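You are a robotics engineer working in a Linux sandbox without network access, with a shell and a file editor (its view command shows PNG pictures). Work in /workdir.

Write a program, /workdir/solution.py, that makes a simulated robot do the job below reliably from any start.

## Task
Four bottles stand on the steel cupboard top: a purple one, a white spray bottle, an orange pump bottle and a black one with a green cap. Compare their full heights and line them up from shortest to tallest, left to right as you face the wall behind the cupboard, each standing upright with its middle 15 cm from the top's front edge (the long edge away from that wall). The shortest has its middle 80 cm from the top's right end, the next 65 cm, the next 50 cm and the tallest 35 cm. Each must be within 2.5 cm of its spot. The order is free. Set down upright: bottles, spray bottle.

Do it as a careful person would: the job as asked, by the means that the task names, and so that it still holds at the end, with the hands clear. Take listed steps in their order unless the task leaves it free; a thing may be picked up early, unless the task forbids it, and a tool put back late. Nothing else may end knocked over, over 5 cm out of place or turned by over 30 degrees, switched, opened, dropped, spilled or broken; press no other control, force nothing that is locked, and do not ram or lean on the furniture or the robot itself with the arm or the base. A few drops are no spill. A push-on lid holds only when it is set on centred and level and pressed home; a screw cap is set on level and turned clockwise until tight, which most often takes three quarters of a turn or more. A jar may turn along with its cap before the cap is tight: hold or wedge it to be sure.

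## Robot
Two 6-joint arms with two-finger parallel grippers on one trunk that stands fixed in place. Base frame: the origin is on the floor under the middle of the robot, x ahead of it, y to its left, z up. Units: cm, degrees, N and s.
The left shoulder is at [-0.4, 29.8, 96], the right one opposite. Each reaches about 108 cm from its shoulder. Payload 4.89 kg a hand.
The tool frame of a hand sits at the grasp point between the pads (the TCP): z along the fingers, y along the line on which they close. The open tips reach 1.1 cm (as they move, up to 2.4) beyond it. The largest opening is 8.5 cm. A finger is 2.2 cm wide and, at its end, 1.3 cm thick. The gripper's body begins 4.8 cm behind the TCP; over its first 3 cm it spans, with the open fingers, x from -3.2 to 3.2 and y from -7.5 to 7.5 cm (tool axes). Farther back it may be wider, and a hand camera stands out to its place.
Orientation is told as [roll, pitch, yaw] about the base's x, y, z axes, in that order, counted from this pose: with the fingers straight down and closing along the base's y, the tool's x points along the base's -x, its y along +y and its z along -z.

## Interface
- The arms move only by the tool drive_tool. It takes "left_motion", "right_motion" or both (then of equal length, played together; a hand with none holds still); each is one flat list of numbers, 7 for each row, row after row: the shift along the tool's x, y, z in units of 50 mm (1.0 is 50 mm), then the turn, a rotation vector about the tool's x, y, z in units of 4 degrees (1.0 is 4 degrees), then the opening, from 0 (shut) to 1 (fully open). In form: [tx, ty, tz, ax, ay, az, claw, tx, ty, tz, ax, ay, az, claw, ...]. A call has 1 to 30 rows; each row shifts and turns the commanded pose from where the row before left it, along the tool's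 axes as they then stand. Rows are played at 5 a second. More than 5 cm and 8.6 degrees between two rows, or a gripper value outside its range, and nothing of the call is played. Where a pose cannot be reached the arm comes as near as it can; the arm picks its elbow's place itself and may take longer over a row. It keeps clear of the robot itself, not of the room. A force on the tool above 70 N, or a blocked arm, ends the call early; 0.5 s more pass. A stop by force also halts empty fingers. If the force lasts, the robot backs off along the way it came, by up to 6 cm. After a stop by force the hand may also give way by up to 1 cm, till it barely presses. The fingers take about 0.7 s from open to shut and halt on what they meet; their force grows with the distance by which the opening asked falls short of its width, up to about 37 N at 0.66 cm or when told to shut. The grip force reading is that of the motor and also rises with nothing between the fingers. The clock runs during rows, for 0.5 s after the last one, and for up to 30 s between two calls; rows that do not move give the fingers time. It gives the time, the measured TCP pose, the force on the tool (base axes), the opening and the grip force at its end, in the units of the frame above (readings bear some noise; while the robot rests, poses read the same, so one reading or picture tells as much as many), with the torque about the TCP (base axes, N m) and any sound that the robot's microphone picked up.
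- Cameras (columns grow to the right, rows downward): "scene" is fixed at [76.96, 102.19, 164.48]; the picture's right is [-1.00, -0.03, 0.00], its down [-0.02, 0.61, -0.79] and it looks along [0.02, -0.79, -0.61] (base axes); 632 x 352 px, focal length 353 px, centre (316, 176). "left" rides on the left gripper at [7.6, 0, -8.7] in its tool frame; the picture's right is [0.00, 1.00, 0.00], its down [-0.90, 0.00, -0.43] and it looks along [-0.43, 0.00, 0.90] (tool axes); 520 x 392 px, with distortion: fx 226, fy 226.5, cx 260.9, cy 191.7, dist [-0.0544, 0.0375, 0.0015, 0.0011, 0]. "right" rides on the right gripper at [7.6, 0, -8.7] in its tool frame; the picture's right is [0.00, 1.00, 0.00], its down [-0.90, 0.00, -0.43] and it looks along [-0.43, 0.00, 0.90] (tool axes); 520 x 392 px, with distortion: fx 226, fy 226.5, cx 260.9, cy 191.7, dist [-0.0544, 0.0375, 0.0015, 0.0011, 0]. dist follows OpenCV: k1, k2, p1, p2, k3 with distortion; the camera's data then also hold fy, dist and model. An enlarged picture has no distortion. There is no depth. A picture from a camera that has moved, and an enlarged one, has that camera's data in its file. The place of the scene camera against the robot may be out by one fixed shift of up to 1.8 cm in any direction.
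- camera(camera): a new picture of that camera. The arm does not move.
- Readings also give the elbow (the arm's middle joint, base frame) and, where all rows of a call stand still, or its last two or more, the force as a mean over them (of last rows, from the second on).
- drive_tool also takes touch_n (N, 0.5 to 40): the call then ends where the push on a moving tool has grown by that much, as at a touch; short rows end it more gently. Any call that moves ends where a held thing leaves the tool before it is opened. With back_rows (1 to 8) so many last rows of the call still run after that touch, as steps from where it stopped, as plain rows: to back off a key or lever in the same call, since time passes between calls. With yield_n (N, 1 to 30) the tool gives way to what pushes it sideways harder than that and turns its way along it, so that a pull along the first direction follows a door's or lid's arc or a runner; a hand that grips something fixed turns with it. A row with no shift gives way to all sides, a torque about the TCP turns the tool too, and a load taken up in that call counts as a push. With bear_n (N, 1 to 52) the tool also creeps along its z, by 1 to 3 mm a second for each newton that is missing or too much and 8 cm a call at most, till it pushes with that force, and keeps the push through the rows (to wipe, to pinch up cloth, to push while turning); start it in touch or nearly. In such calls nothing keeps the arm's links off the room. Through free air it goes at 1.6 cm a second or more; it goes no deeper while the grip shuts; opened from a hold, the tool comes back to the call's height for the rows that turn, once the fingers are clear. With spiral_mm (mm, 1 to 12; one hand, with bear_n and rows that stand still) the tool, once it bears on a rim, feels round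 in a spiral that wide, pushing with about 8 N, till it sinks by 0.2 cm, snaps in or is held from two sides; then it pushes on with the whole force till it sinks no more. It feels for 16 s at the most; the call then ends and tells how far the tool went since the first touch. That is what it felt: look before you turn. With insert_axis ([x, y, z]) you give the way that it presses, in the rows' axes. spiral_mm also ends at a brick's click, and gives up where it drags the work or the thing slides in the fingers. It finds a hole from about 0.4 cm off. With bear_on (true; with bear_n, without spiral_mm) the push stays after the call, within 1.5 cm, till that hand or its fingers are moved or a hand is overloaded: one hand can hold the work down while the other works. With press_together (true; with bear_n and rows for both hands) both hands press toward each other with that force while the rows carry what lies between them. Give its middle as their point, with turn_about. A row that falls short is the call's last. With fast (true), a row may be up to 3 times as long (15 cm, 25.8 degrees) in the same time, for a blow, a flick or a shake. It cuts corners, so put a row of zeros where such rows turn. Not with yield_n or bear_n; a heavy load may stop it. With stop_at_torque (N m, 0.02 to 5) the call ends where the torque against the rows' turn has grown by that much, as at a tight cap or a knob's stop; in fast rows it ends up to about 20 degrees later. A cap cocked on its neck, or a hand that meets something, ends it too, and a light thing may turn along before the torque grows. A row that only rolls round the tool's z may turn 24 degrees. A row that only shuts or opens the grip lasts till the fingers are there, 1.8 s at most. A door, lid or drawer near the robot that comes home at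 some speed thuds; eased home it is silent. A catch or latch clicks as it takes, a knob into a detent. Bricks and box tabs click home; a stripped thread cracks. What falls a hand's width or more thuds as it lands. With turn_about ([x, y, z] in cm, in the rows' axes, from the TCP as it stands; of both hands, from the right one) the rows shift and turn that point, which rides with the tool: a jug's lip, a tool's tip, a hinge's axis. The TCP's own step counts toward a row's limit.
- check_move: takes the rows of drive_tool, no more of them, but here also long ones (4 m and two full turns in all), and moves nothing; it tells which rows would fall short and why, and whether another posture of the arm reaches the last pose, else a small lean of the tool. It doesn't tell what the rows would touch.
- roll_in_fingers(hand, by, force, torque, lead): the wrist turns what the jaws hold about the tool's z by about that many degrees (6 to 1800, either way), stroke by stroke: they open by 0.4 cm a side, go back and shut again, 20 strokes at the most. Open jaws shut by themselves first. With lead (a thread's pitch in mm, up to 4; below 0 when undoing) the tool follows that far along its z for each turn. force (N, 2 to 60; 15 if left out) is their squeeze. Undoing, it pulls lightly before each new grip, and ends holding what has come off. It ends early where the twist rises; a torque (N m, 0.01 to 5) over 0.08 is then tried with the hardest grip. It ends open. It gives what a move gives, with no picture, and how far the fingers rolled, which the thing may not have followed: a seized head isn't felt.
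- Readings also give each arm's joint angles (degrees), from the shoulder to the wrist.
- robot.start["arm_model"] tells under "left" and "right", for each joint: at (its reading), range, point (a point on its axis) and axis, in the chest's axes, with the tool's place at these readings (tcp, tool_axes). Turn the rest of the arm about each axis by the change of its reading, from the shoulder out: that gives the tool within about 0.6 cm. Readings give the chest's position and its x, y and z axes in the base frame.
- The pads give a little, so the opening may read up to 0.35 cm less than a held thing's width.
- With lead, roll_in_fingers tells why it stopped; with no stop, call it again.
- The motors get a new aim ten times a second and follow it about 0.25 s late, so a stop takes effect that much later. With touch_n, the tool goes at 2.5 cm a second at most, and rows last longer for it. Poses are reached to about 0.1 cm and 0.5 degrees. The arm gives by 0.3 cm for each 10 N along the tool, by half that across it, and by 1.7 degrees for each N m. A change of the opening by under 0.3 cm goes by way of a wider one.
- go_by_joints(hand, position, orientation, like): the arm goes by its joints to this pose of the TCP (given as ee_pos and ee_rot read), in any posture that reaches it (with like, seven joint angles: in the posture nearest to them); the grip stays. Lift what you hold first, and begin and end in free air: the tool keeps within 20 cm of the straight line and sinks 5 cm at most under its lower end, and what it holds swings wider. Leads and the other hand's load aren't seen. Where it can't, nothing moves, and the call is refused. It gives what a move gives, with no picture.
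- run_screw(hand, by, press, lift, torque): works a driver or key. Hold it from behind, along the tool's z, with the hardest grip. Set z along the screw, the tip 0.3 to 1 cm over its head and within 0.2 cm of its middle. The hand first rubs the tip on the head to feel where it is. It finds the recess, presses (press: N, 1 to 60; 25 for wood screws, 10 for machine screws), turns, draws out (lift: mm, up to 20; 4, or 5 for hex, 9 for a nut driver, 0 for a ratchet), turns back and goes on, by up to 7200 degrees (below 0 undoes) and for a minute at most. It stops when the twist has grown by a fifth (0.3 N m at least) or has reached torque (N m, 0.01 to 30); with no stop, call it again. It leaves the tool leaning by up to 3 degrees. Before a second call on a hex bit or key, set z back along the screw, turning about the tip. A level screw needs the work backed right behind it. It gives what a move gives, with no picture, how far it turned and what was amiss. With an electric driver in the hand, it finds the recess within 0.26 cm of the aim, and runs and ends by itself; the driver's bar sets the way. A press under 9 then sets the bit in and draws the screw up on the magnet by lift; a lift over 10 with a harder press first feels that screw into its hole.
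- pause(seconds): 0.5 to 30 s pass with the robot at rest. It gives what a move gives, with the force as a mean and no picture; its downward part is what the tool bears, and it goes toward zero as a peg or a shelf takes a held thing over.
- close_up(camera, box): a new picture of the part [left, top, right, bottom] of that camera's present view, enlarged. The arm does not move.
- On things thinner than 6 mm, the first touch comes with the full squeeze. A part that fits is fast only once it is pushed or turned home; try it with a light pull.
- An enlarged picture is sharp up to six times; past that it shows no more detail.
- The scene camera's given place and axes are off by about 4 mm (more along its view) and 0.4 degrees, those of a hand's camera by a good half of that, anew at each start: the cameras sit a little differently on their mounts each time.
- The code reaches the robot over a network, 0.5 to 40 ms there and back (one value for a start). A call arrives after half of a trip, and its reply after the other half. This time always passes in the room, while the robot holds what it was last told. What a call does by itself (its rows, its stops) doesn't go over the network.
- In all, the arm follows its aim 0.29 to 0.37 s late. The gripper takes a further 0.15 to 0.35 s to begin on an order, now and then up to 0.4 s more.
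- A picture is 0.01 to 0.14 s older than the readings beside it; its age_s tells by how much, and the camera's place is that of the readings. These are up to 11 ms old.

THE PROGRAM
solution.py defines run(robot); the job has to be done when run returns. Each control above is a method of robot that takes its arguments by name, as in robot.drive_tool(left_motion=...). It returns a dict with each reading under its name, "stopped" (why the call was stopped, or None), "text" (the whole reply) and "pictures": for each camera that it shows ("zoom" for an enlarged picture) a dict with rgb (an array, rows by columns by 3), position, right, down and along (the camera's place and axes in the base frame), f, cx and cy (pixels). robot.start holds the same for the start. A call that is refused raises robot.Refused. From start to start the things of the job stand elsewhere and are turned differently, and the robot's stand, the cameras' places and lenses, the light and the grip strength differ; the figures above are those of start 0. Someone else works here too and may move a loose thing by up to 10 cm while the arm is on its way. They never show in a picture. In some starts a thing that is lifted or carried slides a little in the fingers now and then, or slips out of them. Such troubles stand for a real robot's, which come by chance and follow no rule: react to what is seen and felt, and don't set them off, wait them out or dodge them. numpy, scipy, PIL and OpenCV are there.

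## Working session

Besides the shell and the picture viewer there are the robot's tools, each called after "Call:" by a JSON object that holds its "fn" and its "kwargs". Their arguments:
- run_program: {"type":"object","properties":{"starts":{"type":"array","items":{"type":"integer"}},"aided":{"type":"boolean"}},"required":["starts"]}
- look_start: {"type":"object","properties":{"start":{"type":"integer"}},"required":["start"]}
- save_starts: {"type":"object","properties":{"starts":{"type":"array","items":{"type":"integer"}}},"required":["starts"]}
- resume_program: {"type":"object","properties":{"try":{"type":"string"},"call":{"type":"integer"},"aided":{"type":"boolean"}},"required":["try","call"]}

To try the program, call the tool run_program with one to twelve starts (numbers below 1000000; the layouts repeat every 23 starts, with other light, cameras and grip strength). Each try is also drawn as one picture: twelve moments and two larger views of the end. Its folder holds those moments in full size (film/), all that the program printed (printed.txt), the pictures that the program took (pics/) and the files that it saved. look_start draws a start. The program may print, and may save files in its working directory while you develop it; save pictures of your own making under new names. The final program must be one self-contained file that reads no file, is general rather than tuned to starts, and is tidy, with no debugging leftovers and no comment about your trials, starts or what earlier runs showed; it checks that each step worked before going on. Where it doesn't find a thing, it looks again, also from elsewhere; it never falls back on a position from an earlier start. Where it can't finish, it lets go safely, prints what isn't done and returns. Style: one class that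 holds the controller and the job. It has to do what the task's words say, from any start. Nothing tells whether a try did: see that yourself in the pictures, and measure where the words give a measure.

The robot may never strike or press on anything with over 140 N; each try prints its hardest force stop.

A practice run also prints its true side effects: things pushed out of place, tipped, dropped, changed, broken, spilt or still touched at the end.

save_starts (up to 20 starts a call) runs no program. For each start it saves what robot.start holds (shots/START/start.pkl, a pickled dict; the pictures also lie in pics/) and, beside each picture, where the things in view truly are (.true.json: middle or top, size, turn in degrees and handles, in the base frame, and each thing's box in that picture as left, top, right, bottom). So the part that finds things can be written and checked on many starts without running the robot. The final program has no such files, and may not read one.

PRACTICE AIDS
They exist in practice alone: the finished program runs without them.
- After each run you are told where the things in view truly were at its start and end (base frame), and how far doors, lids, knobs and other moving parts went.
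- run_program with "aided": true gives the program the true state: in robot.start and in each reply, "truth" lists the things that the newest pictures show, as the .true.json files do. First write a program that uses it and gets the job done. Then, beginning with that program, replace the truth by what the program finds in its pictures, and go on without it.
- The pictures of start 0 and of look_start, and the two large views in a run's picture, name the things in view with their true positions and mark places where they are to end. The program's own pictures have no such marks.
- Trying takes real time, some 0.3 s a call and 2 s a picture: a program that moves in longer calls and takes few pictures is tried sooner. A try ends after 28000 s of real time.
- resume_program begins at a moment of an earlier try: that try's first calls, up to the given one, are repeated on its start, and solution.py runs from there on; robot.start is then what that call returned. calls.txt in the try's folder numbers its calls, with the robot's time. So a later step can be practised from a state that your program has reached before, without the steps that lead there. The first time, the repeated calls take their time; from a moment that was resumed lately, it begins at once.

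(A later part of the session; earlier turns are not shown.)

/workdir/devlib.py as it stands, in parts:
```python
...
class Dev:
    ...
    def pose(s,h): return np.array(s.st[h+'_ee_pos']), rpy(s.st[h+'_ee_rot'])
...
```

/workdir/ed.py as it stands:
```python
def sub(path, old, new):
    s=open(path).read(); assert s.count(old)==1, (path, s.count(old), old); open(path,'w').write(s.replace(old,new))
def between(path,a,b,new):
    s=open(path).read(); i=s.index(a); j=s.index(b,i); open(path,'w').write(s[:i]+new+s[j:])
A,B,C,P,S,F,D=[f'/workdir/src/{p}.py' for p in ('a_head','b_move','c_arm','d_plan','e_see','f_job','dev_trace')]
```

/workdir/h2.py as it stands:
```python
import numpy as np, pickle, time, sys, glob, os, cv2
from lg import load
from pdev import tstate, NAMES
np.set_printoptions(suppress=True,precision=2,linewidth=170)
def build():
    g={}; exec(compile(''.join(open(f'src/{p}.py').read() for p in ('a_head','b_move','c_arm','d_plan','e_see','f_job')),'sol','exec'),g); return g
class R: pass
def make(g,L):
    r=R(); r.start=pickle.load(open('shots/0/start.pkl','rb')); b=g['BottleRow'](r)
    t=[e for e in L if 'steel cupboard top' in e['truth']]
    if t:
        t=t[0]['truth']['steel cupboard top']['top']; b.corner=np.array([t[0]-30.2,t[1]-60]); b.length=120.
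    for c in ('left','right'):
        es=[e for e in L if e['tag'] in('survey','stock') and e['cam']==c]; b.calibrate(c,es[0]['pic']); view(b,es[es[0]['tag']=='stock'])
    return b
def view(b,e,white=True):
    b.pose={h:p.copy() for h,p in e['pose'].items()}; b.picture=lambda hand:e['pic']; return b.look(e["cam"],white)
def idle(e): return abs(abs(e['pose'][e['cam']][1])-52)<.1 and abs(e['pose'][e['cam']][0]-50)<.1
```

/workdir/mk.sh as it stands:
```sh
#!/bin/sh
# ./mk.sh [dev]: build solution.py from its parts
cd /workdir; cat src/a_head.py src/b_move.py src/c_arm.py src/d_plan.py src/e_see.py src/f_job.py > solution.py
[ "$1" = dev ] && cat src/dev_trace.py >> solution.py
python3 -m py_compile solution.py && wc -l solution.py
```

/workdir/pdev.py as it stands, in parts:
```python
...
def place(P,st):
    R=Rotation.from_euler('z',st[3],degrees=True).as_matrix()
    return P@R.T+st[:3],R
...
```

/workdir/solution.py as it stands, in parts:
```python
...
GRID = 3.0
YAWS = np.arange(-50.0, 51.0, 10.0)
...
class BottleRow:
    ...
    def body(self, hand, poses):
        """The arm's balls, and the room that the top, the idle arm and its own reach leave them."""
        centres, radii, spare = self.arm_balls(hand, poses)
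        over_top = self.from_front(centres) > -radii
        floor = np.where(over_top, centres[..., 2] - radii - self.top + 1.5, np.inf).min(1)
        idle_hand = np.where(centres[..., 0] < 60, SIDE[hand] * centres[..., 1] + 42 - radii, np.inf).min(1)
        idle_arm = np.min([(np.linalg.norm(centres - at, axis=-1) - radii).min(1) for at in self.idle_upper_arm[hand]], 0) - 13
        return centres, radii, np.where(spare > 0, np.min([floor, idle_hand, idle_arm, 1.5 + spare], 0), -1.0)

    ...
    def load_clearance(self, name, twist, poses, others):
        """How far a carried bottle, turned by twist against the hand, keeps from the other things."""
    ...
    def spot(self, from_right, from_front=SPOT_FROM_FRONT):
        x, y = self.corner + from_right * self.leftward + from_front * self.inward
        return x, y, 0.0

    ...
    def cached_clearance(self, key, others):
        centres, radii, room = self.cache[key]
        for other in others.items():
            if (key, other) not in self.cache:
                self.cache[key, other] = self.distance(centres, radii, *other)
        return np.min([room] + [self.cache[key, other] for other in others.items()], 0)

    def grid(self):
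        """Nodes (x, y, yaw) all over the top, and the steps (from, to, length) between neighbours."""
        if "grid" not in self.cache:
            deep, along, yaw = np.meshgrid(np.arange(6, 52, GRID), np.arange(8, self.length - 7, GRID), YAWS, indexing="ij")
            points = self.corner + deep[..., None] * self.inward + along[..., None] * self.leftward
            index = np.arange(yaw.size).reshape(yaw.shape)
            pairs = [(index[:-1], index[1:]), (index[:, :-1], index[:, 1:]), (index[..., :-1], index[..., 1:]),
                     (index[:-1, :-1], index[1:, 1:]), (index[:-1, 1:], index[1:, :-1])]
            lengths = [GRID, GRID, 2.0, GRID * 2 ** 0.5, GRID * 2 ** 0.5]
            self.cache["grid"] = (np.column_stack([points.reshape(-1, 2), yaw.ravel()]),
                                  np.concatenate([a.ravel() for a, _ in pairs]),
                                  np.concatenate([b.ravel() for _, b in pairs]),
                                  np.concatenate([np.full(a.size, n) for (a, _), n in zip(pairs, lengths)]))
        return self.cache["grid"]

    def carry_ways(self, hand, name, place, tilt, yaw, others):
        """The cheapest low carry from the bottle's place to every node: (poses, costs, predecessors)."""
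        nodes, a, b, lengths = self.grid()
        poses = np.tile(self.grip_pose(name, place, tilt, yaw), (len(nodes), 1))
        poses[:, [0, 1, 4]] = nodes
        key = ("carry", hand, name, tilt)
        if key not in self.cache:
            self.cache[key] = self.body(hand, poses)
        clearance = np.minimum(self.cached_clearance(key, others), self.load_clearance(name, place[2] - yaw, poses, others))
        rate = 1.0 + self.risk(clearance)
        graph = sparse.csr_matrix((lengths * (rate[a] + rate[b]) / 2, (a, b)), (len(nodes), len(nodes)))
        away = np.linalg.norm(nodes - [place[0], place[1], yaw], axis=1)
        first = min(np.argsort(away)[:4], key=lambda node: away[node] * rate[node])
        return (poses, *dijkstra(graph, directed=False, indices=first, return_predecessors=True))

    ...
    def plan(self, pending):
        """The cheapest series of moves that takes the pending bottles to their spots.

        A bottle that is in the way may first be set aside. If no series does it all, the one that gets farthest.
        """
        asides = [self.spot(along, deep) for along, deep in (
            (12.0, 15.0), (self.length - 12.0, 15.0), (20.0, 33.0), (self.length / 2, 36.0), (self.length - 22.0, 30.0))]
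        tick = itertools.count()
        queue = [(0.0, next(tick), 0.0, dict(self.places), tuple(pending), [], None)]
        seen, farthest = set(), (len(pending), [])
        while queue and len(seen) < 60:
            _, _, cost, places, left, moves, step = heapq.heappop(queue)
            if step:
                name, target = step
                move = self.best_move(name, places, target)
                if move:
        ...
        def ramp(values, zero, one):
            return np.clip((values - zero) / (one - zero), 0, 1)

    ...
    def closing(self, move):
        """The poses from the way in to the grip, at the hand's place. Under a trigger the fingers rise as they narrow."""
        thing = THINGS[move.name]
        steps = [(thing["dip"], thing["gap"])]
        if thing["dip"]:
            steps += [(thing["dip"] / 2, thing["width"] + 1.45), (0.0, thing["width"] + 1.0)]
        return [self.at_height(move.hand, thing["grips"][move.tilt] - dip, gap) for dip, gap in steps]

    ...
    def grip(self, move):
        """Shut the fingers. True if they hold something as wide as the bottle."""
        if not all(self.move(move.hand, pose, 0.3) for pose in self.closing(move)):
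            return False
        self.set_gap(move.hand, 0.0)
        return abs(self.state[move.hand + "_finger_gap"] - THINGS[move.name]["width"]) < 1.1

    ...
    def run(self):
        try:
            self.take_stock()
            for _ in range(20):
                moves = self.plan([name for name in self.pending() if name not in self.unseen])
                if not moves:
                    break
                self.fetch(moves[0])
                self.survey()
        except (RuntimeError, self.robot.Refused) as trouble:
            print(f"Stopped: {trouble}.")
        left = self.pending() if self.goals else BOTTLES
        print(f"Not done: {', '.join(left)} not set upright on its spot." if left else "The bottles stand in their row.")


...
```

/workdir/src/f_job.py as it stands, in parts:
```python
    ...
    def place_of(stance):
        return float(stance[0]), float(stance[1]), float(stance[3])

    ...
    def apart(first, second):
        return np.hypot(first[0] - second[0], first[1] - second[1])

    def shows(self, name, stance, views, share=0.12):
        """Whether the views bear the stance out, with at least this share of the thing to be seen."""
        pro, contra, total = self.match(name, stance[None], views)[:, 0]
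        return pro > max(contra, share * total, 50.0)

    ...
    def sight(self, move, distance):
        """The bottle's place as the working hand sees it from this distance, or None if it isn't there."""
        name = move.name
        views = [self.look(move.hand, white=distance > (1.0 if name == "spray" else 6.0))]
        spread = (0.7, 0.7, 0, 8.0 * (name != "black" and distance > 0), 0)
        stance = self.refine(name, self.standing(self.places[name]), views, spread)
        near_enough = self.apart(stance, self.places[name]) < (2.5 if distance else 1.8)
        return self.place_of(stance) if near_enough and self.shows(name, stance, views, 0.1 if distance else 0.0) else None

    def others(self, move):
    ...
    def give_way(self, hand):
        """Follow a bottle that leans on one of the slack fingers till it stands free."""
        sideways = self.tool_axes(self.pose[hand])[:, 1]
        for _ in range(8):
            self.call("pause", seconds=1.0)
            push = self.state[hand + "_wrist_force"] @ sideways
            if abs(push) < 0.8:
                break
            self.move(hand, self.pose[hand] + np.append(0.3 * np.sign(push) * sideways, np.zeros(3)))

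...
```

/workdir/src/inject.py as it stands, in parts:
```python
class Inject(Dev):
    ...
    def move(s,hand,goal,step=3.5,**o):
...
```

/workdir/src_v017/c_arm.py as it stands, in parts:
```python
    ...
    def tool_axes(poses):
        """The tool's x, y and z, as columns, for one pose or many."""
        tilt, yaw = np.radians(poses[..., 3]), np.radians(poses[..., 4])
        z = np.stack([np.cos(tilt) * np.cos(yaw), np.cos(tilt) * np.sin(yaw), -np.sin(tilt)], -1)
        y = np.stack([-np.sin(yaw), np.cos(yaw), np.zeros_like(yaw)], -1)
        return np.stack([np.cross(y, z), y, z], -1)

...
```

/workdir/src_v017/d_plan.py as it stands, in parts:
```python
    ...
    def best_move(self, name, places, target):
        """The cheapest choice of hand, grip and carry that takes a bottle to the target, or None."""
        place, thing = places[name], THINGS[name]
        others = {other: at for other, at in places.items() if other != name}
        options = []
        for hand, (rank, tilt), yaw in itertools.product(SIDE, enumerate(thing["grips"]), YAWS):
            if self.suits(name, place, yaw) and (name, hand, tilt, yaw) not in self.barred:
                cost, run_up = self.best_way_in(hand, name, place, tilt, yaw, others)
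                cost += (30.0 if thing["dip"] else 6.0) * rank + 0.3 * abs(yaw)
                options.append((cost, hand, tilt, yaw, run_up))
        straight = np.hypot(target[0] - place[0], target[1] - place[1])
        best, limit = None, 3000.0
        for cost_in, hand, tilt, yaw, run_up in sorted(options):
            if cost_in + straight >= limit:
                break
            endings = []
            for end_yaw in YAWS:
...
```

```bash
cd /workdir && cat src/e_see*
```

```text
    # ---------------------------------------------------------------- seeing

    @staticmethod
    def skin(name):
        """Points on a thing's skin, their normals (as long as the area each stands for) and their colours."""
        def outline(angles, power):
            circle = np.column_stack([np.cos(angles), np.sin(angles)])
            return circle / np.linalg.norm(circle, power, axis=1, keepdims=True)

        thing, points, normals, colours = THINGS[name], [], [], []
        for part, (colour, offset, power, rings) in enumerate(thing["parts"]):
            for low, high in zip(np.array(rings), np.array(rings[1:])):
                count = int(9.0 * np.linalg.norm((high - low)[[0, 2]]) * (low + high)[1:].sum()) + 20
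                step = (high - low) / count
                ring = low + np.outer(np.arange(count) + 0.5, step)
                angles = np.arange(count) * np.pi * (3 - 5 ** 0.5)
                rim = outline(angles, power)
                around = (outline(angles + 1e-4, power) - rim) * ring[:, 1:] * 2e4 * np.pi
                points.append(np.column_stack([rim * ring[:, 1:] + [0.0, offset], ring[:, 0]]))
                normals.append(np.cross(np.column_stack([around, np.zeros(count)]),
                                        np.column_stack([rim * step[1:], np.full(count, step[0])])))
                colours.append(np.full(count, COLOURS.index(colour)))
                for paint, start, end, half_width in thing["labels"] if part == 0 else ():
                    _, y, z = points[-1].T
                    colours[-1][(z > start) & (z < end) & (np.abs(y) < half_width)] = COLOURS.index(paint)
        return [np.concatenate(values).astype(np.float32) for values in (points, normals, colours)]

    @staticmethod
    def pixels(view, points):
        """Columns and rows of points given in the camera's axes; far off the picture if not before it."""
        depth = np.maximum(points[..., 2], 0.1)
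        x, y = np.clip(points[..., 0] / depth, -2, 2), np.clip(points[..., 1] / depth, -2, 2)
        k1, k2, p1, p2, k3 = map(float, view["dist"])
        r2 = x * x + y * y
        gain = 1 + r2 * (k1 + r2 * (k2 + r2 * k3))
        return (view["cx"] + view["f"] * (x * gain + 2 * p1 * x * y + p2 * (r2 + 2 * x * x)),
                view["cy"] + view["fy"] * (y * gain + 2 * p2 * x * y + p1 * (r2 + 2 * y * y)))

    def calibrate(self, hand, view):
        """Find how far the camera sits off its place from the open fingertips, seen against the wall."""
        grey = cv2.resize(view["rgb"].mean(-1), None, fx=4, fy=4)
        labels = cv2.connectedComponents(np.uint8(grey < 0.6 * np.median(grey)))[1]
        rows, columns = (np.array(np.nonzero(np.isin(labels, labels[-1][labels[-1] > 0]))) - 1.5) / 4
        left, right = ((rows < view["cy"] + 0.39 * view["fy"]) & (way * (columns - view["cx"]) > 0) for way in (-1, 1))
        if left.any() and right.any():
            tips = np.array([[[columns[left].max(), rows[left].min()]], [[columns[right].min(), rows[right].min()]]])
            lens = np.array([[view["f"], 0, view["cx"]], [0, view["fy"], view["cy"]], [0, 0, 1]])
            x, y = cv2.undistortPoints(tips, lens, np.array(view["dist"]))[:, 0].T
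            depth = OPEN / (x[1] - x[0])
            nearer = TIP_DEPTH - depth
            shift = np.array([-x.mean() * depth, TIP_EDGE[0] - y.mean() * (TIP_EDGE[1] - nearer), nearer])
            if np.abs(shift).max() < 1.0:
                self.mount[hand] = shift

    def picture(self, hand):
        return self.robot.camera(camera=hand)["pictures"][hand]

    def look(self, hand, white=True):
        """A new picture with a map for each colour: 1 where it shows, -1 on bare wall or top, 0 on other things.

        Shaded white is hard to tell from the wall, so white can be left out; it then counts neither way.
        """
        def ramp(values, zero, one):
            return np.clip((values - zero) / (one - zero), 0, 1)

        picture = self.picture(hand)
        view = dict(picture, axes=np.array([picture["right"], picture["down"], picture["along"]]))
        view["position"] = picture["position"] + self.mount[hand] @ view["axes"]
        r, g, b = np.log(cv2.GaussianBlur(np.float32(picture["rgb"]), (0, 0), 0.7) + 8).transpose(2, 0, 1)
        red, blue, light = r - g, b - g, (r + g + b) / 3
        lit = light > np.percentile(light, 90) - 0.8
        cast = self.cast.setdefault(hand, (np.median(red[lit]), np.median(blue[lit])))
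        red, blue, light = red - cast[0], blue - cast[1], light - np.median(light[lit])
        hue, saturation = np.degrees(np.arctan2(blue, red)), np.hypot(red, blue)
        shares = {colour: ramp(hue, start - 3, start + 3) * ramp(hue, end + 3, end - 3)
                  * ramp(saturation, 0.7 * least, 1.3 * least) for colour, (start, end, least) in HUES.items()}
        shares["wood"] *= 1 - shares["orange"]
        grey = np.maximum(1 - sum(shares.values()), 0)
        shares["dark"] = grey * ramp(light, -0.7, -1.1)
        shares["white"] = (grey - shares["dark"]) * ramp(blue - 0.6 * red + 0.05 * np.clip(light, -0.3, 0.3), 0.04, 0.085)
        bare = grey - shares["dark"] - shares["white"]
        shares["dark"] *= 0.3

        unhidden = np.ones(bare.shape, np.float32)
        centres, radii, _ = self.arm_balls(OTHER[hand], self.pose[OTHER[hand]][None])
        centres = (centres[0] - view["position"]) @ view["axes"].T
        for column, row, centre, radius in zip(*self.pixels(view, centres), centres, radii):
            if centre[2] > 0.5 * np.linalg.norm(centre):
                cv2.circle(unhidden, (int(column), int(row)), int(view["f"] * radius / centre[2]), 0.0, -1)
        maps = [np.pad((shares[colour] - bare) * unhidden, 2) for colour in COLOURS]
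        maps[COLOURS.index("white")] *= white
        view["maps"] = cv2.GaussianBlur(np.float32(np.vstack(maps)), (0, 0), 0.8)
        return view

    def posed(self, name, stances, view, every=1):
        """The skin's points and normals in the camera's axes, at each stance."""
        points, normals, _ = self.skins[name]
        turns = view["axes"] @ Rotation.from_euler("z", stances[:, 3:4], degrees=True).as_matrix()
        feet = (stances[:, :3] - view["position"]) @ view["axes"].T
        stretch = np.column_stack([np.ones((len(stances), 2)), stances[:, 4]])[:, None]
        return (points[::every] @ np.float32(turns * stretch).transpose(0, 2, 1) + np.float32(feet[:, None]),
                normals[::every] @ np.float32(turns / stretch * stretch[..., 2:]).transpose(0, 2, 1))

    def match(self, name, stances, views, every=1):
        """For each stance: the pixels that speak for it, those that speak against it, and all that it covers."""
        colours, tally = self.skins[name][2][::every], np.zeros((3, len(stances)))
        for view in views:
            seen, normals = self.posed(name, stances, view, every)
            facing = -np.einsum("spk,spk->sp", normals, seen)
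            columns, rows = self.pixels(view, seen)
            height, width = view["rgb"].shape[:2]
            inside = (columns > -1) & (columns < width) & (rows > -1) & (rows < height) & (facing > 0)
            areas = inside * facing * (every * view["f"] ** 2) / np.maximum(seen[..., 2], 1.0) ** 3
            values = areas * cv2.remap(view["maps"], np.float32(columns + 2), np.float32(rows + 2 + colours * (height + 4)),
                                       cv2.INTER_LINEAR)
            tally += [np.maximum(values, 0).sum(1), np.maximum(-values, 0).sum(1), areas.sum(1)]
        return tally

    def standing(self, place):
        return np.array([place[0], place[1], self.top, place[2], 1.0])

    def refine(self, name, stance, views, spread):
        """The stance that the views bear out best, searched round the given one as widely as spread says."""
        random, free = np.random.default_rng(0), np.flatnonzero(spread)
        mean, scatter = np.zeros(len(free)), np.eye(len(free))
        for turn in range(6 + 3 * len(free)):
            draws = random.multivariate_normal(mean, scatter, 40)
            stances = np.tile(stance, (len(draws), 1))
            stances[:, free] += draws * np.take(spread, free)
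            pro, contra, _ = self.match(name, stances, views, 3 if turn < 3 else 1)
            best = draws[np.argsort(contra - pro)[:8]]
            scatter = 0.4 * scatter + 0.6 * (best - mean).T @ (best - mean) / len(best)
            mean = best.mean(0)
        stance = stance.copy()
        stance[free] += mean * np.take(spread, free)
        return stance

    def search(self, name, views, centre, reach):
        """The upright stance within reach (across, along the top) of the centre that the views bear out best."""
        across, along = np.meshgrid(*(np.arange(-way, way + 0.1, 1.5) for way in reach))
        stances = np.tile(self.standing((*centre[:2], 0.0)), (across.size, 1))
        stances[:, :2] += np.outer(across, self.inward) + np.outer(along, self.leftward)
        pro, contra, _ = self.match(name, stances, views, 19)
        stance = self.refine(name, stances[np.argmax(pro - contra)], views, (1, 1, 0, 0, 0))
        if name != "black":
            stances = stance + np.outer(np.arange(-180, 180, 15), np.eye(5)[3])
            pro, contra, _ = self.match(name, stances, views)
            stance = self.refine(name, stances[np.argmax(pro - contra)], views, (0.5, 0.5, 0, 10, 0))
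        return stance

    def without_others(self, name, stances, views):
        """Copies of the views in which what the other things explain counts neither for nor against this one."""
        views = [dict(view, maps=view["maps"].copy()) for view in views]
        for view, other in itertools.product(views, stances.keys() - {name}):
            seen, colours = self.posed(other, stances[other][None], view)[0][0], self.skins[other][2]
            layers = view["maps"].reshape(len(COLOURS), -1, view["maps"].shape[1])
            for colour in np.unique(colours).astype(int):
                chosen = seen[(colours == colour) & (seen[:, 2] > 0.5 * np.linalg.norm(seen, axis=1))]
                if len(chosen) > 2:
                    rim = cv2.convexHull(np.int32(np.column_stack(self.pixels(view, chosen)) + 2.5))
                    covered = cv2.dilate(cv2.fillConvexPoly(np.zeros(layers.shape[1:], np.uint8), rim, 1), None) > 0
                    layers[:, covered] = np.maximum(layers[:, covered], 0)
                    layers[colour, covered] = 0
        return views

    def find_edges(self, pairs):
        """Find the top's front edge and its ends: lines that both views of a pair show at the top's height."""
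        cell, origin = 0.25, np.array([35.0, -100.0])
        cells = np.indices((280, 800)).transpose(1, 2, 0)
        plane = np.dstack([origin + cell * cells, np.full(cells.shape[:2], self.top)])

        def steps(view):
            columns, rows = map(np.float32, self.pixels(view, (plane - view["position"]) @ view["axes"].T))
            flat = cv2.remap(np.log(np.float32(view["rgb"]) + 8), columns, rows, cv2.INTER_LINEAR,
                             borderMode=cv2.BORDER_REPLICATE)
            flat += 3 * (flat - flat.mean(-1, keepdims=True))
            inside = (columns > 0) & (columns < view["rgb"].shape[1]) & (rows > 0) & (rows < view["rgb"].shape[0])
            return [inside * np.linalg.norm(ndimage.gaussian_filter(flat, blur, order), axis=-1)
                    for blur, order in (((1.5, 5, 0), (1, 0, 0)), ((5, 1.5, 0), (0, 1, 0)))]

        def lines(strength, angle, rows, axis):
            """How well a thin, unbroken line shows at each offset, with the plane turned by the angle."""
            band = cv2.warpAffine(strength, cv2.getRotationMatrix2D((400, 0), angle, 1), (800, 280))[rows]
            ridges = band - ndimage.minimum_filter1d(band, 21, 1 - axis)
            return np.sort(ridges, axis).take(range(band.shape[axis] * 3 // 4), axis).mean(axis)

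        def peak(profile):
            at = profile.argmax()
            return at, profile[at] > 1.5 * profile[np.abs(np.arange(len(profile)) - at) > 12].max()

        shared = np.max([np.minimum(steps(first), steps(second)) for first, second in pairs], 0)
        across, along = np.float32(ndimage.gaussian_filter(shared / (shared + 0.02), (0, 2, 1)))
        fronts = {angle: lines(across, angle, np.s_[:160, 200:600], 1) for angle in np.arange(-8, 8.1, 0.25)}
        angle = max(fronts, key=lambda angle: fronts[angle].max())
        front, clear = peak(fronts[angle])
        ends = lines(along, angle, np.s_[front + 4:front + 140], 0)
        (right, right_clear), (left, left_clear) = peak(ends[:320]), peak(ends[480:])
        if not (clear and right_clear and left_clear):
            return False
        self.inward = np.array([np.cos(np.radians(angle)), -np.sin(np.radians(angle))])
        self.leftward = np.array([-self.inward[1], self.inward[0]])
        self.corner = [origin[0], 0.0] + (cell * front - LIP) * self.inward + cell * (right - 400) * self.leftward
        self.length = cell * (left + 480 - right)
        return True
```

```bash
cd /workdir && cp -r src src_v023 && python3 - <<'E'
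from ed import *
sub(F,'''        near_enough = self.apart(stance, self.places[name]) < (2.5 if distance else 1.8)
        return self.place_of(stance) if near_enough and self.shows(name, stance, views, 0.1 if distance else 0.0) else None
''','''        shift = stance[:2] - self.places[name][:2]
        sideways = abs(shift @ self.tool_axes(self.pose[move.hand])[:2, 1])
        if np.linalg.norm(shift) > 3.0 or (sideways > 1.6 and not distance):
            return None
        return self.place_of(stance) if self.shows(name, stance, views, 0.1 if distance else 0.0) else None
''')
sub(P,'(30.0 if thing["dip"] else 6.0)','(80.0 if thing["dip"] else 6.0)')
sub(F,'abs(push) < 0.8','abs(push) < 1.0')
E
./mk.sh dev; cat plantest.py; time python3 plantest.py 0
```

```text
1040 solution.py
from h2 import *
import json,resource
g=build(); BOTTLES=g['BOTTLES']
SP=[(107.7,38.8),(105.8,55.5),(105.5,37.7),(102,45.5),(104.2,55.7),(105.3,40.3),(105.3,34),(105,63.6),(105.4,55.4),(107.6,45.2),(105.2,46.4),(105.4,37.8),(105.8,42),(104.8,51.5),(105.2,35),(110.7,45.6),(110.6,51.3),(98.3,45.1),(105.6,47.7),(106.4,50.3),(105,55.6),(105,57),(106.4,50.2)]
def mk(s):
    r=R(); r.start=pickle.load(open(f'shots/{s}/start.pkl','rb')); p=g['BottleRow'](r)
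    T={t['name']:t for t in json.load(open(f'shots/{s}/pics/000_scene.true.json'))['things']}
    top=T['steel cupboard top']['top']; p.corner=np.array([top[0]-30.2,top[1]-60]); p.length=120.
    p.places={NAMES[n]:(t['centre'][0],t['centre'][1],0.) for n,t in T.items() if n in NAMES}; p.places['sponge']=(*SP[s%23],103.)
    p.goals={n:p.spot(a) for n,a in zip(['pump','black','purple','spray'],g['SPOTS_FROM_RIGHT'])}
    return p
def report(p,tag):
    t=time.time(); moves=p.plan(BOTTLES); t=time.time()-t
    places=dict(p.places); out=[]; worst=9
    for m in moves:
        n=m.name; others={k:v for k,v in places.items() if k!=n}; tw=places[n][2]-m.yaw; target=(*m.carry[-1][:2],0.)
        path=p.straighten(m.hand,n,tw,[p.grip_pose(n,places[n],m.tilt,m.yaw)]+m.carry,others)
        c1=p.clearance(m.hand,p.sample(p.way_in(m.hand,n,places[n],m.tilt,m.yaw,m.run_up)),others).min()
        c2=p.carry_clearance(m.hand,n,tw,p.sample(path),others).min()
        L=sum(np.linalg.norm((b-a)[:2]) for a,b in zip(path,path[1:])); places[n]=target
        p.places=places; p.pose[m.hand]=p.way_in(m.hand,n,target,m.tilt,path[-1][4],0)[3]; back,so,ab=p.way_out(m.hand,n)
        c3=min(p.clearance(m.hand,p.sample([p.pose[m.hand],so]),others).min(),p.clearance(m.hand,p.sample([so,ab,p.station(m.hand,'survey')]),places).min())
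        worst=min(worst,c1,c2,c3)
        out.append(f"{n[:3]}{'' if p.apart(target,p.goals[n])<.1 else '*'} {m.hand[0]}{m.tilt} y{m.yaw:.0f}>{path[-1][4]:.0f} r{m.run_up:.0f}/{back:.0f} L{L:.0f} c{min(c1,c2,c3):.1f}")
    ok=all(p.apart(places[n],p.goals[n])<.1 for n in BOTTLES)
    print(tag,'OK' if ok else 'FAIL',f'{t:.0f}s w{worst:.1f} |','|'.join(out),flush=True)
if __name__=='__main__':
    for s in range(int(sys.argv[1]),23,2): report(mk(s),s)
    print(resource.getrusage(resource.RUSAGE_SELF).ru_maxrss//1024)
0 OK 4s w2.5 | pum l38 y0>0 r22/22 L37 c3.8|spr r3 y-10>-10 r22/22 L38 c2.5|pur l32 y0>0 r22/22 L67 c3.2|bla r58 y-20>-20 r22/22 L62 c3.2
2 OK 7s w1.9 | pum r38 y30>30 r22/22 L84 c2.1|spr r3 y0>0 r22/15 L37 c3.5|bla l58 y-50>-50 r22/22 L29 c1.9|pur l58 y0>0 r22/22 L46 c3.4
4 OK 5s w1.9 | spr l3 y-10>-10 r22/22 L55 c3.2|pum l38 y-10>-10 r22/22 L31 c3.6|pur l32 y0>0 r22/22 L40 c2.8|bla r32 y40>20 r22/22 L93 c1.9
6 OK 6s w2.2 | spr r3 y0>0 r22/15 L10 c2.2|pum l38 y0>0 r22/22 L29 c3.1|pur l45 y0>0 r22/22 L32 c3.1|bla r32 y0>0 r22/22 L66 c2.4
8 OK 5s w2.4 | pum l38 y0>0 r22/22 L21 c3.8|bla l32 y0>0 r22/22 L31 c2.6|pur l32 y0>0 r22/22 L79 c3.0|spr l3 y-20>-20 r22/22 L99 c2.4
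10 OK 4s w2.4 | spr r3 y0>0 r22/22 L20 c3.5|pur l32 y0>0 r22/22 L50 c4.1|pum r38 y10>10 r22/15 L102 c3.2|bla r32 y0>0 r22/22 L84 c2.4
12 OK 4s w2.4 | pum l38 y0>0 r22/22 L31 c3.8|bla r32 y0>0 r22/22 L43 c4.9|pur l58 y0>0 r22/22 L47 c3.4|spr l3 y-30>-20 r22/22 L108 c2.4
14 OK 3s w2.4 | spr r3 y0>0 r22/22 L31 c3.5|pur l32 y0>0 r22/22 L33 c4.1|bla r32 y0>0 r22/22 L66 c2.4|pum r38 y0>10 r22/15 L94 c2.7
16 OK 4s w1.7 | bla r32 y0>0 r22/22 L28 c2.3|pum r38 y0>0 r22/22 L53 c2.7|spr l3 y-10>-10 r22/15 L91 c1.7|pur l45 y0>0 r22/22 L59 c3.8
18 OK 6s w1.8 | spr l3 y-20>-20 r22/22 L43 c3.4|pur l32 y0>0 r22/22 L40 c4.1|pum l38 y-20>-20 r22/22 L40 c3.8|bla r32 y10>10 r22/22 L54 c1.8
20 OK 7s w2.4 | bla r58 y0>0 r22/22 L33 c2.8|spr l3 y-20>-20 r22/22 L69 c2.4|pum r38 y10>10 r22/22 L47 c2.5|pur l45 y0>0 r22/22 L53 c3.7
22 OK 5s w1.3 | bla r32 y0>0 r22/22 L40 c9.8|pur l32 y0>0 r22/22 L49 c2.7|spr l22 y-10>-10 r22/22 L94 c1.3|pum l38 y-30>-30 r22/22 L30 c3.2
166
real	1m9.814s
user	1m9.587s
sys	0m0.236s
```

```bash
cd /workdir && python3 plantest.py 1; awk 'length>120{print FILENAME": "FNR": "length}' src/[a-f]_*.py
```

```text
1 OK 3s w1.7 | pum l38 y0>0 r22/22 L37 c3.8|bla r32 y0>0 r22/22 L46 c4.9|spr l3 y-30>-30 r22/22 L103 c2.4|pur l32 y0>0 r22/22 L57 c1.7
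3 OK 10s w2.7 | bla r32 y0>0 r22/22 L34 c8.6|pum r38 y0>0 r22/22 L62 c2.7|pur* r45 y0>0 r22/22 L51 c3.4|spr r3 y10>0 r22/15 L40 c3.2|pur r32 y-10>-10 r22/22 L45 c3.6
5 OK 4s w2.7 | pur l32 y0>0 r22/22 L36 c8.4|pum r38 y10>10 r22/22 L52 c3.7|spr r3 y10>10 r22/15 L14 c2.7|bla r58 y0>0 r22/22 L54 c2.7
7 OK 5s w2.4 | bla l32 y0>0 r22/22 L27 c4.3|pum r38 y10>10 r22/15 L54 c2.4|spr l3 y-30>-30 r9/22 L116 c2.4|pur l32 y10>10 r22/22 L69 c2.9
9 OK 7s w2.0 | bla r32 y0>0 r22/22 L34 c4.9|pur l32 y0>0 r22/22 L47 c3.0|spr* l3 y-30>-20 r22/22 L25 c2.0|pum r38 y10>10 r22/22 L79 c2.4|spr l3 y-10>-10 r22/15 L84 c2.4
11 OK 6s w2.4 | pum r38 y10>10 r22/22 L58 c3.4|spr r3 y-10>-10 r22/22 L34 c3.5|pur l45 y0>0 r22/22 L43 c3.7|bla r32 y0>0 r22/22 L70 c2.4
13 OK 3s w2.4 | pum l38 y0>0 r22/22 L15 c3.8|pur l32 y0>0 r22/22 L38 c4.5|bla r58 y0>0 r22/22 L55 c3.2|spr l3 y-20>-20 r22/22 L105 c2.4
15 OK 5s w2.4 | spr r3 y0>0 r22/22 L11 c3.5|pum r38 y30>30 r22/22 L85 c3.0|bla r20 y50>50 r22/22 L89 c2.4|pur l45 y0>0 r22/22 L49 c2.4
17 OK 15s w2.4 | pum l38 y-30>-30 r22/22 L33 c3.0|bla* r32 y-10>-10 r22/22 L14 c4.1|spr l3 y-20>-20 r22/22 L25 c3.6|pur l32 y0>0 r15/22 L57 c2.9|bla r32 y-10>-10 r22/22 L59 c2.4
19 OK 6s w1.7 | pum l38 y0>0 r22/22 L48 c3.8|spr r3 y10>10 r22/15 L40 c1.7|pur l32 y0>0 r22/22 L52 c3.0|bla r32 y0>0 r22/22 L69 c2.4
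21 OK 8s w1.0 | pum l38 y0>0 r22/22 L10 c3.8|bla r32 y0>0 r22/22 L29 c4.9|pur l58 y0>0 r22/22 L50 c3.4|spr l3 y-30>-20 r22/22 L110 c1.0
192
src/c_arm.py: 83: 127
src/d_plan.py: 71: 124
src/d_plan.py: 91: 124
src/d_plan.py: 145: 121
src/e_see.py: 80: 122
src/e_see.py: 114: 124
src/f_job.py: 134: 122
src/f_job.py: 271: 121
```

```bash
cd /workdir && python3 - <<'E'
from ed import *
sub(C,'''        idle_arm = np.min([(np.linalg.norm(centres - at, axis=-1) - radii).min(1) for at in self.idle_upper_arm[hand]], 0) - 13
''','''        idle_arm = np.min([(np.linalg.norm(centres - at, axis=-1) - radii - 13).min(1)
                           for at in self.idle_upper_arm[hand]], 0)
''')
sub(P,'''            deep, along, yaw = np.meshgrid(np.arange(6, 52, GRID), np.arange(8, self.length - 7, GRID), YAWS, indexing="ij")
''','''            deep, along, yaw = np.meshgrid(np.arange(6, 52, GRID), np.arange(8, self.length - 7, GRID), YAWS,
                                           indexing="ij")
''')
sub(P,'''        clearance = np.minimum(self.cached_clearance(key, others), self.load_clearance(name, place[2] - yaw, poses, others))
''','''        clearance = np.minimum(self.cached_clearance(key, others),
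                               self.load_clearance(name, place[2] - yaw, poses, others))
''')
sub(P,'''        asides = [self.spot(along, deep) for along, deep in (
            (12.0, 15.0), (self.length - 12.0, 15.0), (20.0, 33.0), (self.length / 2, 36.0), (self.length - 22.0, 30.0))]
''','''        asides = [self.spot(12.0), self.spot(self.length - 12.0), self.spot(20.0, 33.0),
                  self.spot(self.length / 2, 36.0), self.spot(self.length - 22.0, 30.0)]
''')
sub(S,'''        maps = [np.pad''','''        maps = [np.pad''')
sub(S,'''        shares["white"] = (grey - shares["dark"]) * ramp(blue - 0.6 * red + 0.05 * np.clip(light, -0.3, 0.3), 0.04, 0.085)
''','''        coolness = blue - 0.6 * red + 0.05 * np.clip(light, -0.3, 0.3)
        shares["white"] = (grey - shares["dark"]) * ramp(coolness, 0.04, 0.085)
''')
sub(S,'''            values = areas * cv2.remap(view["maps"], np.float32(columns + 2), np.float32(rows + 2 + colours * (height + 4)),
                                       cv2.INTER_LINEAR)
''','''            rows = rows + 2 + colours * (height + 4)
            values = areas * cv2.remap(view["maps"], np.float32(columns + 2), np.float32(rows), cv2.INTER_LINEAR)
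''')
sub(F,'''        """The poses from the way in to the grip, at the hand's place. Under a trigger the fingers rise as they narrow."""
''','''        """The poses from the way in to the grip. Under a trigger the fingers rise as they narrow."""
''')
sub(F,'''        print(f"Not done: {', '.join(left)} not set upright on its spot." if left else "The bottles stand in their row.")
''','''        if left:
            print(f"Not done: {', '.join(left)} not set upright on its spot.")
        else:
            print("The bottles stand in their row.")
''')
E
./mk.sh; awk 'length>120{print FILENAME": "FNR": "length}' solution.py; grep -n "truth\|open(\|pickle\|imwrite" solution.py; grep -n "load_clearance(self" -B3 -A12 solution.py | tail -8
```

```text
983 solution.py
291-        foot = np.full((len(poses), 3, 3), self.top + LIFT + radius, np.float32)
292-        foot[..., :2] = poses[:, None, :2] + np.array([start, 0, end])[:, None] * broad[:, None]
293-        return np.min([self.distance(foot, radius, *other) for other in others.items()], 0)
294-
295-    # ---------------------------------------------------------------- planning
296-
297-    def from_front(self, points):
298-        return (points[..., :2] - self.corner) @ self.inward
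```

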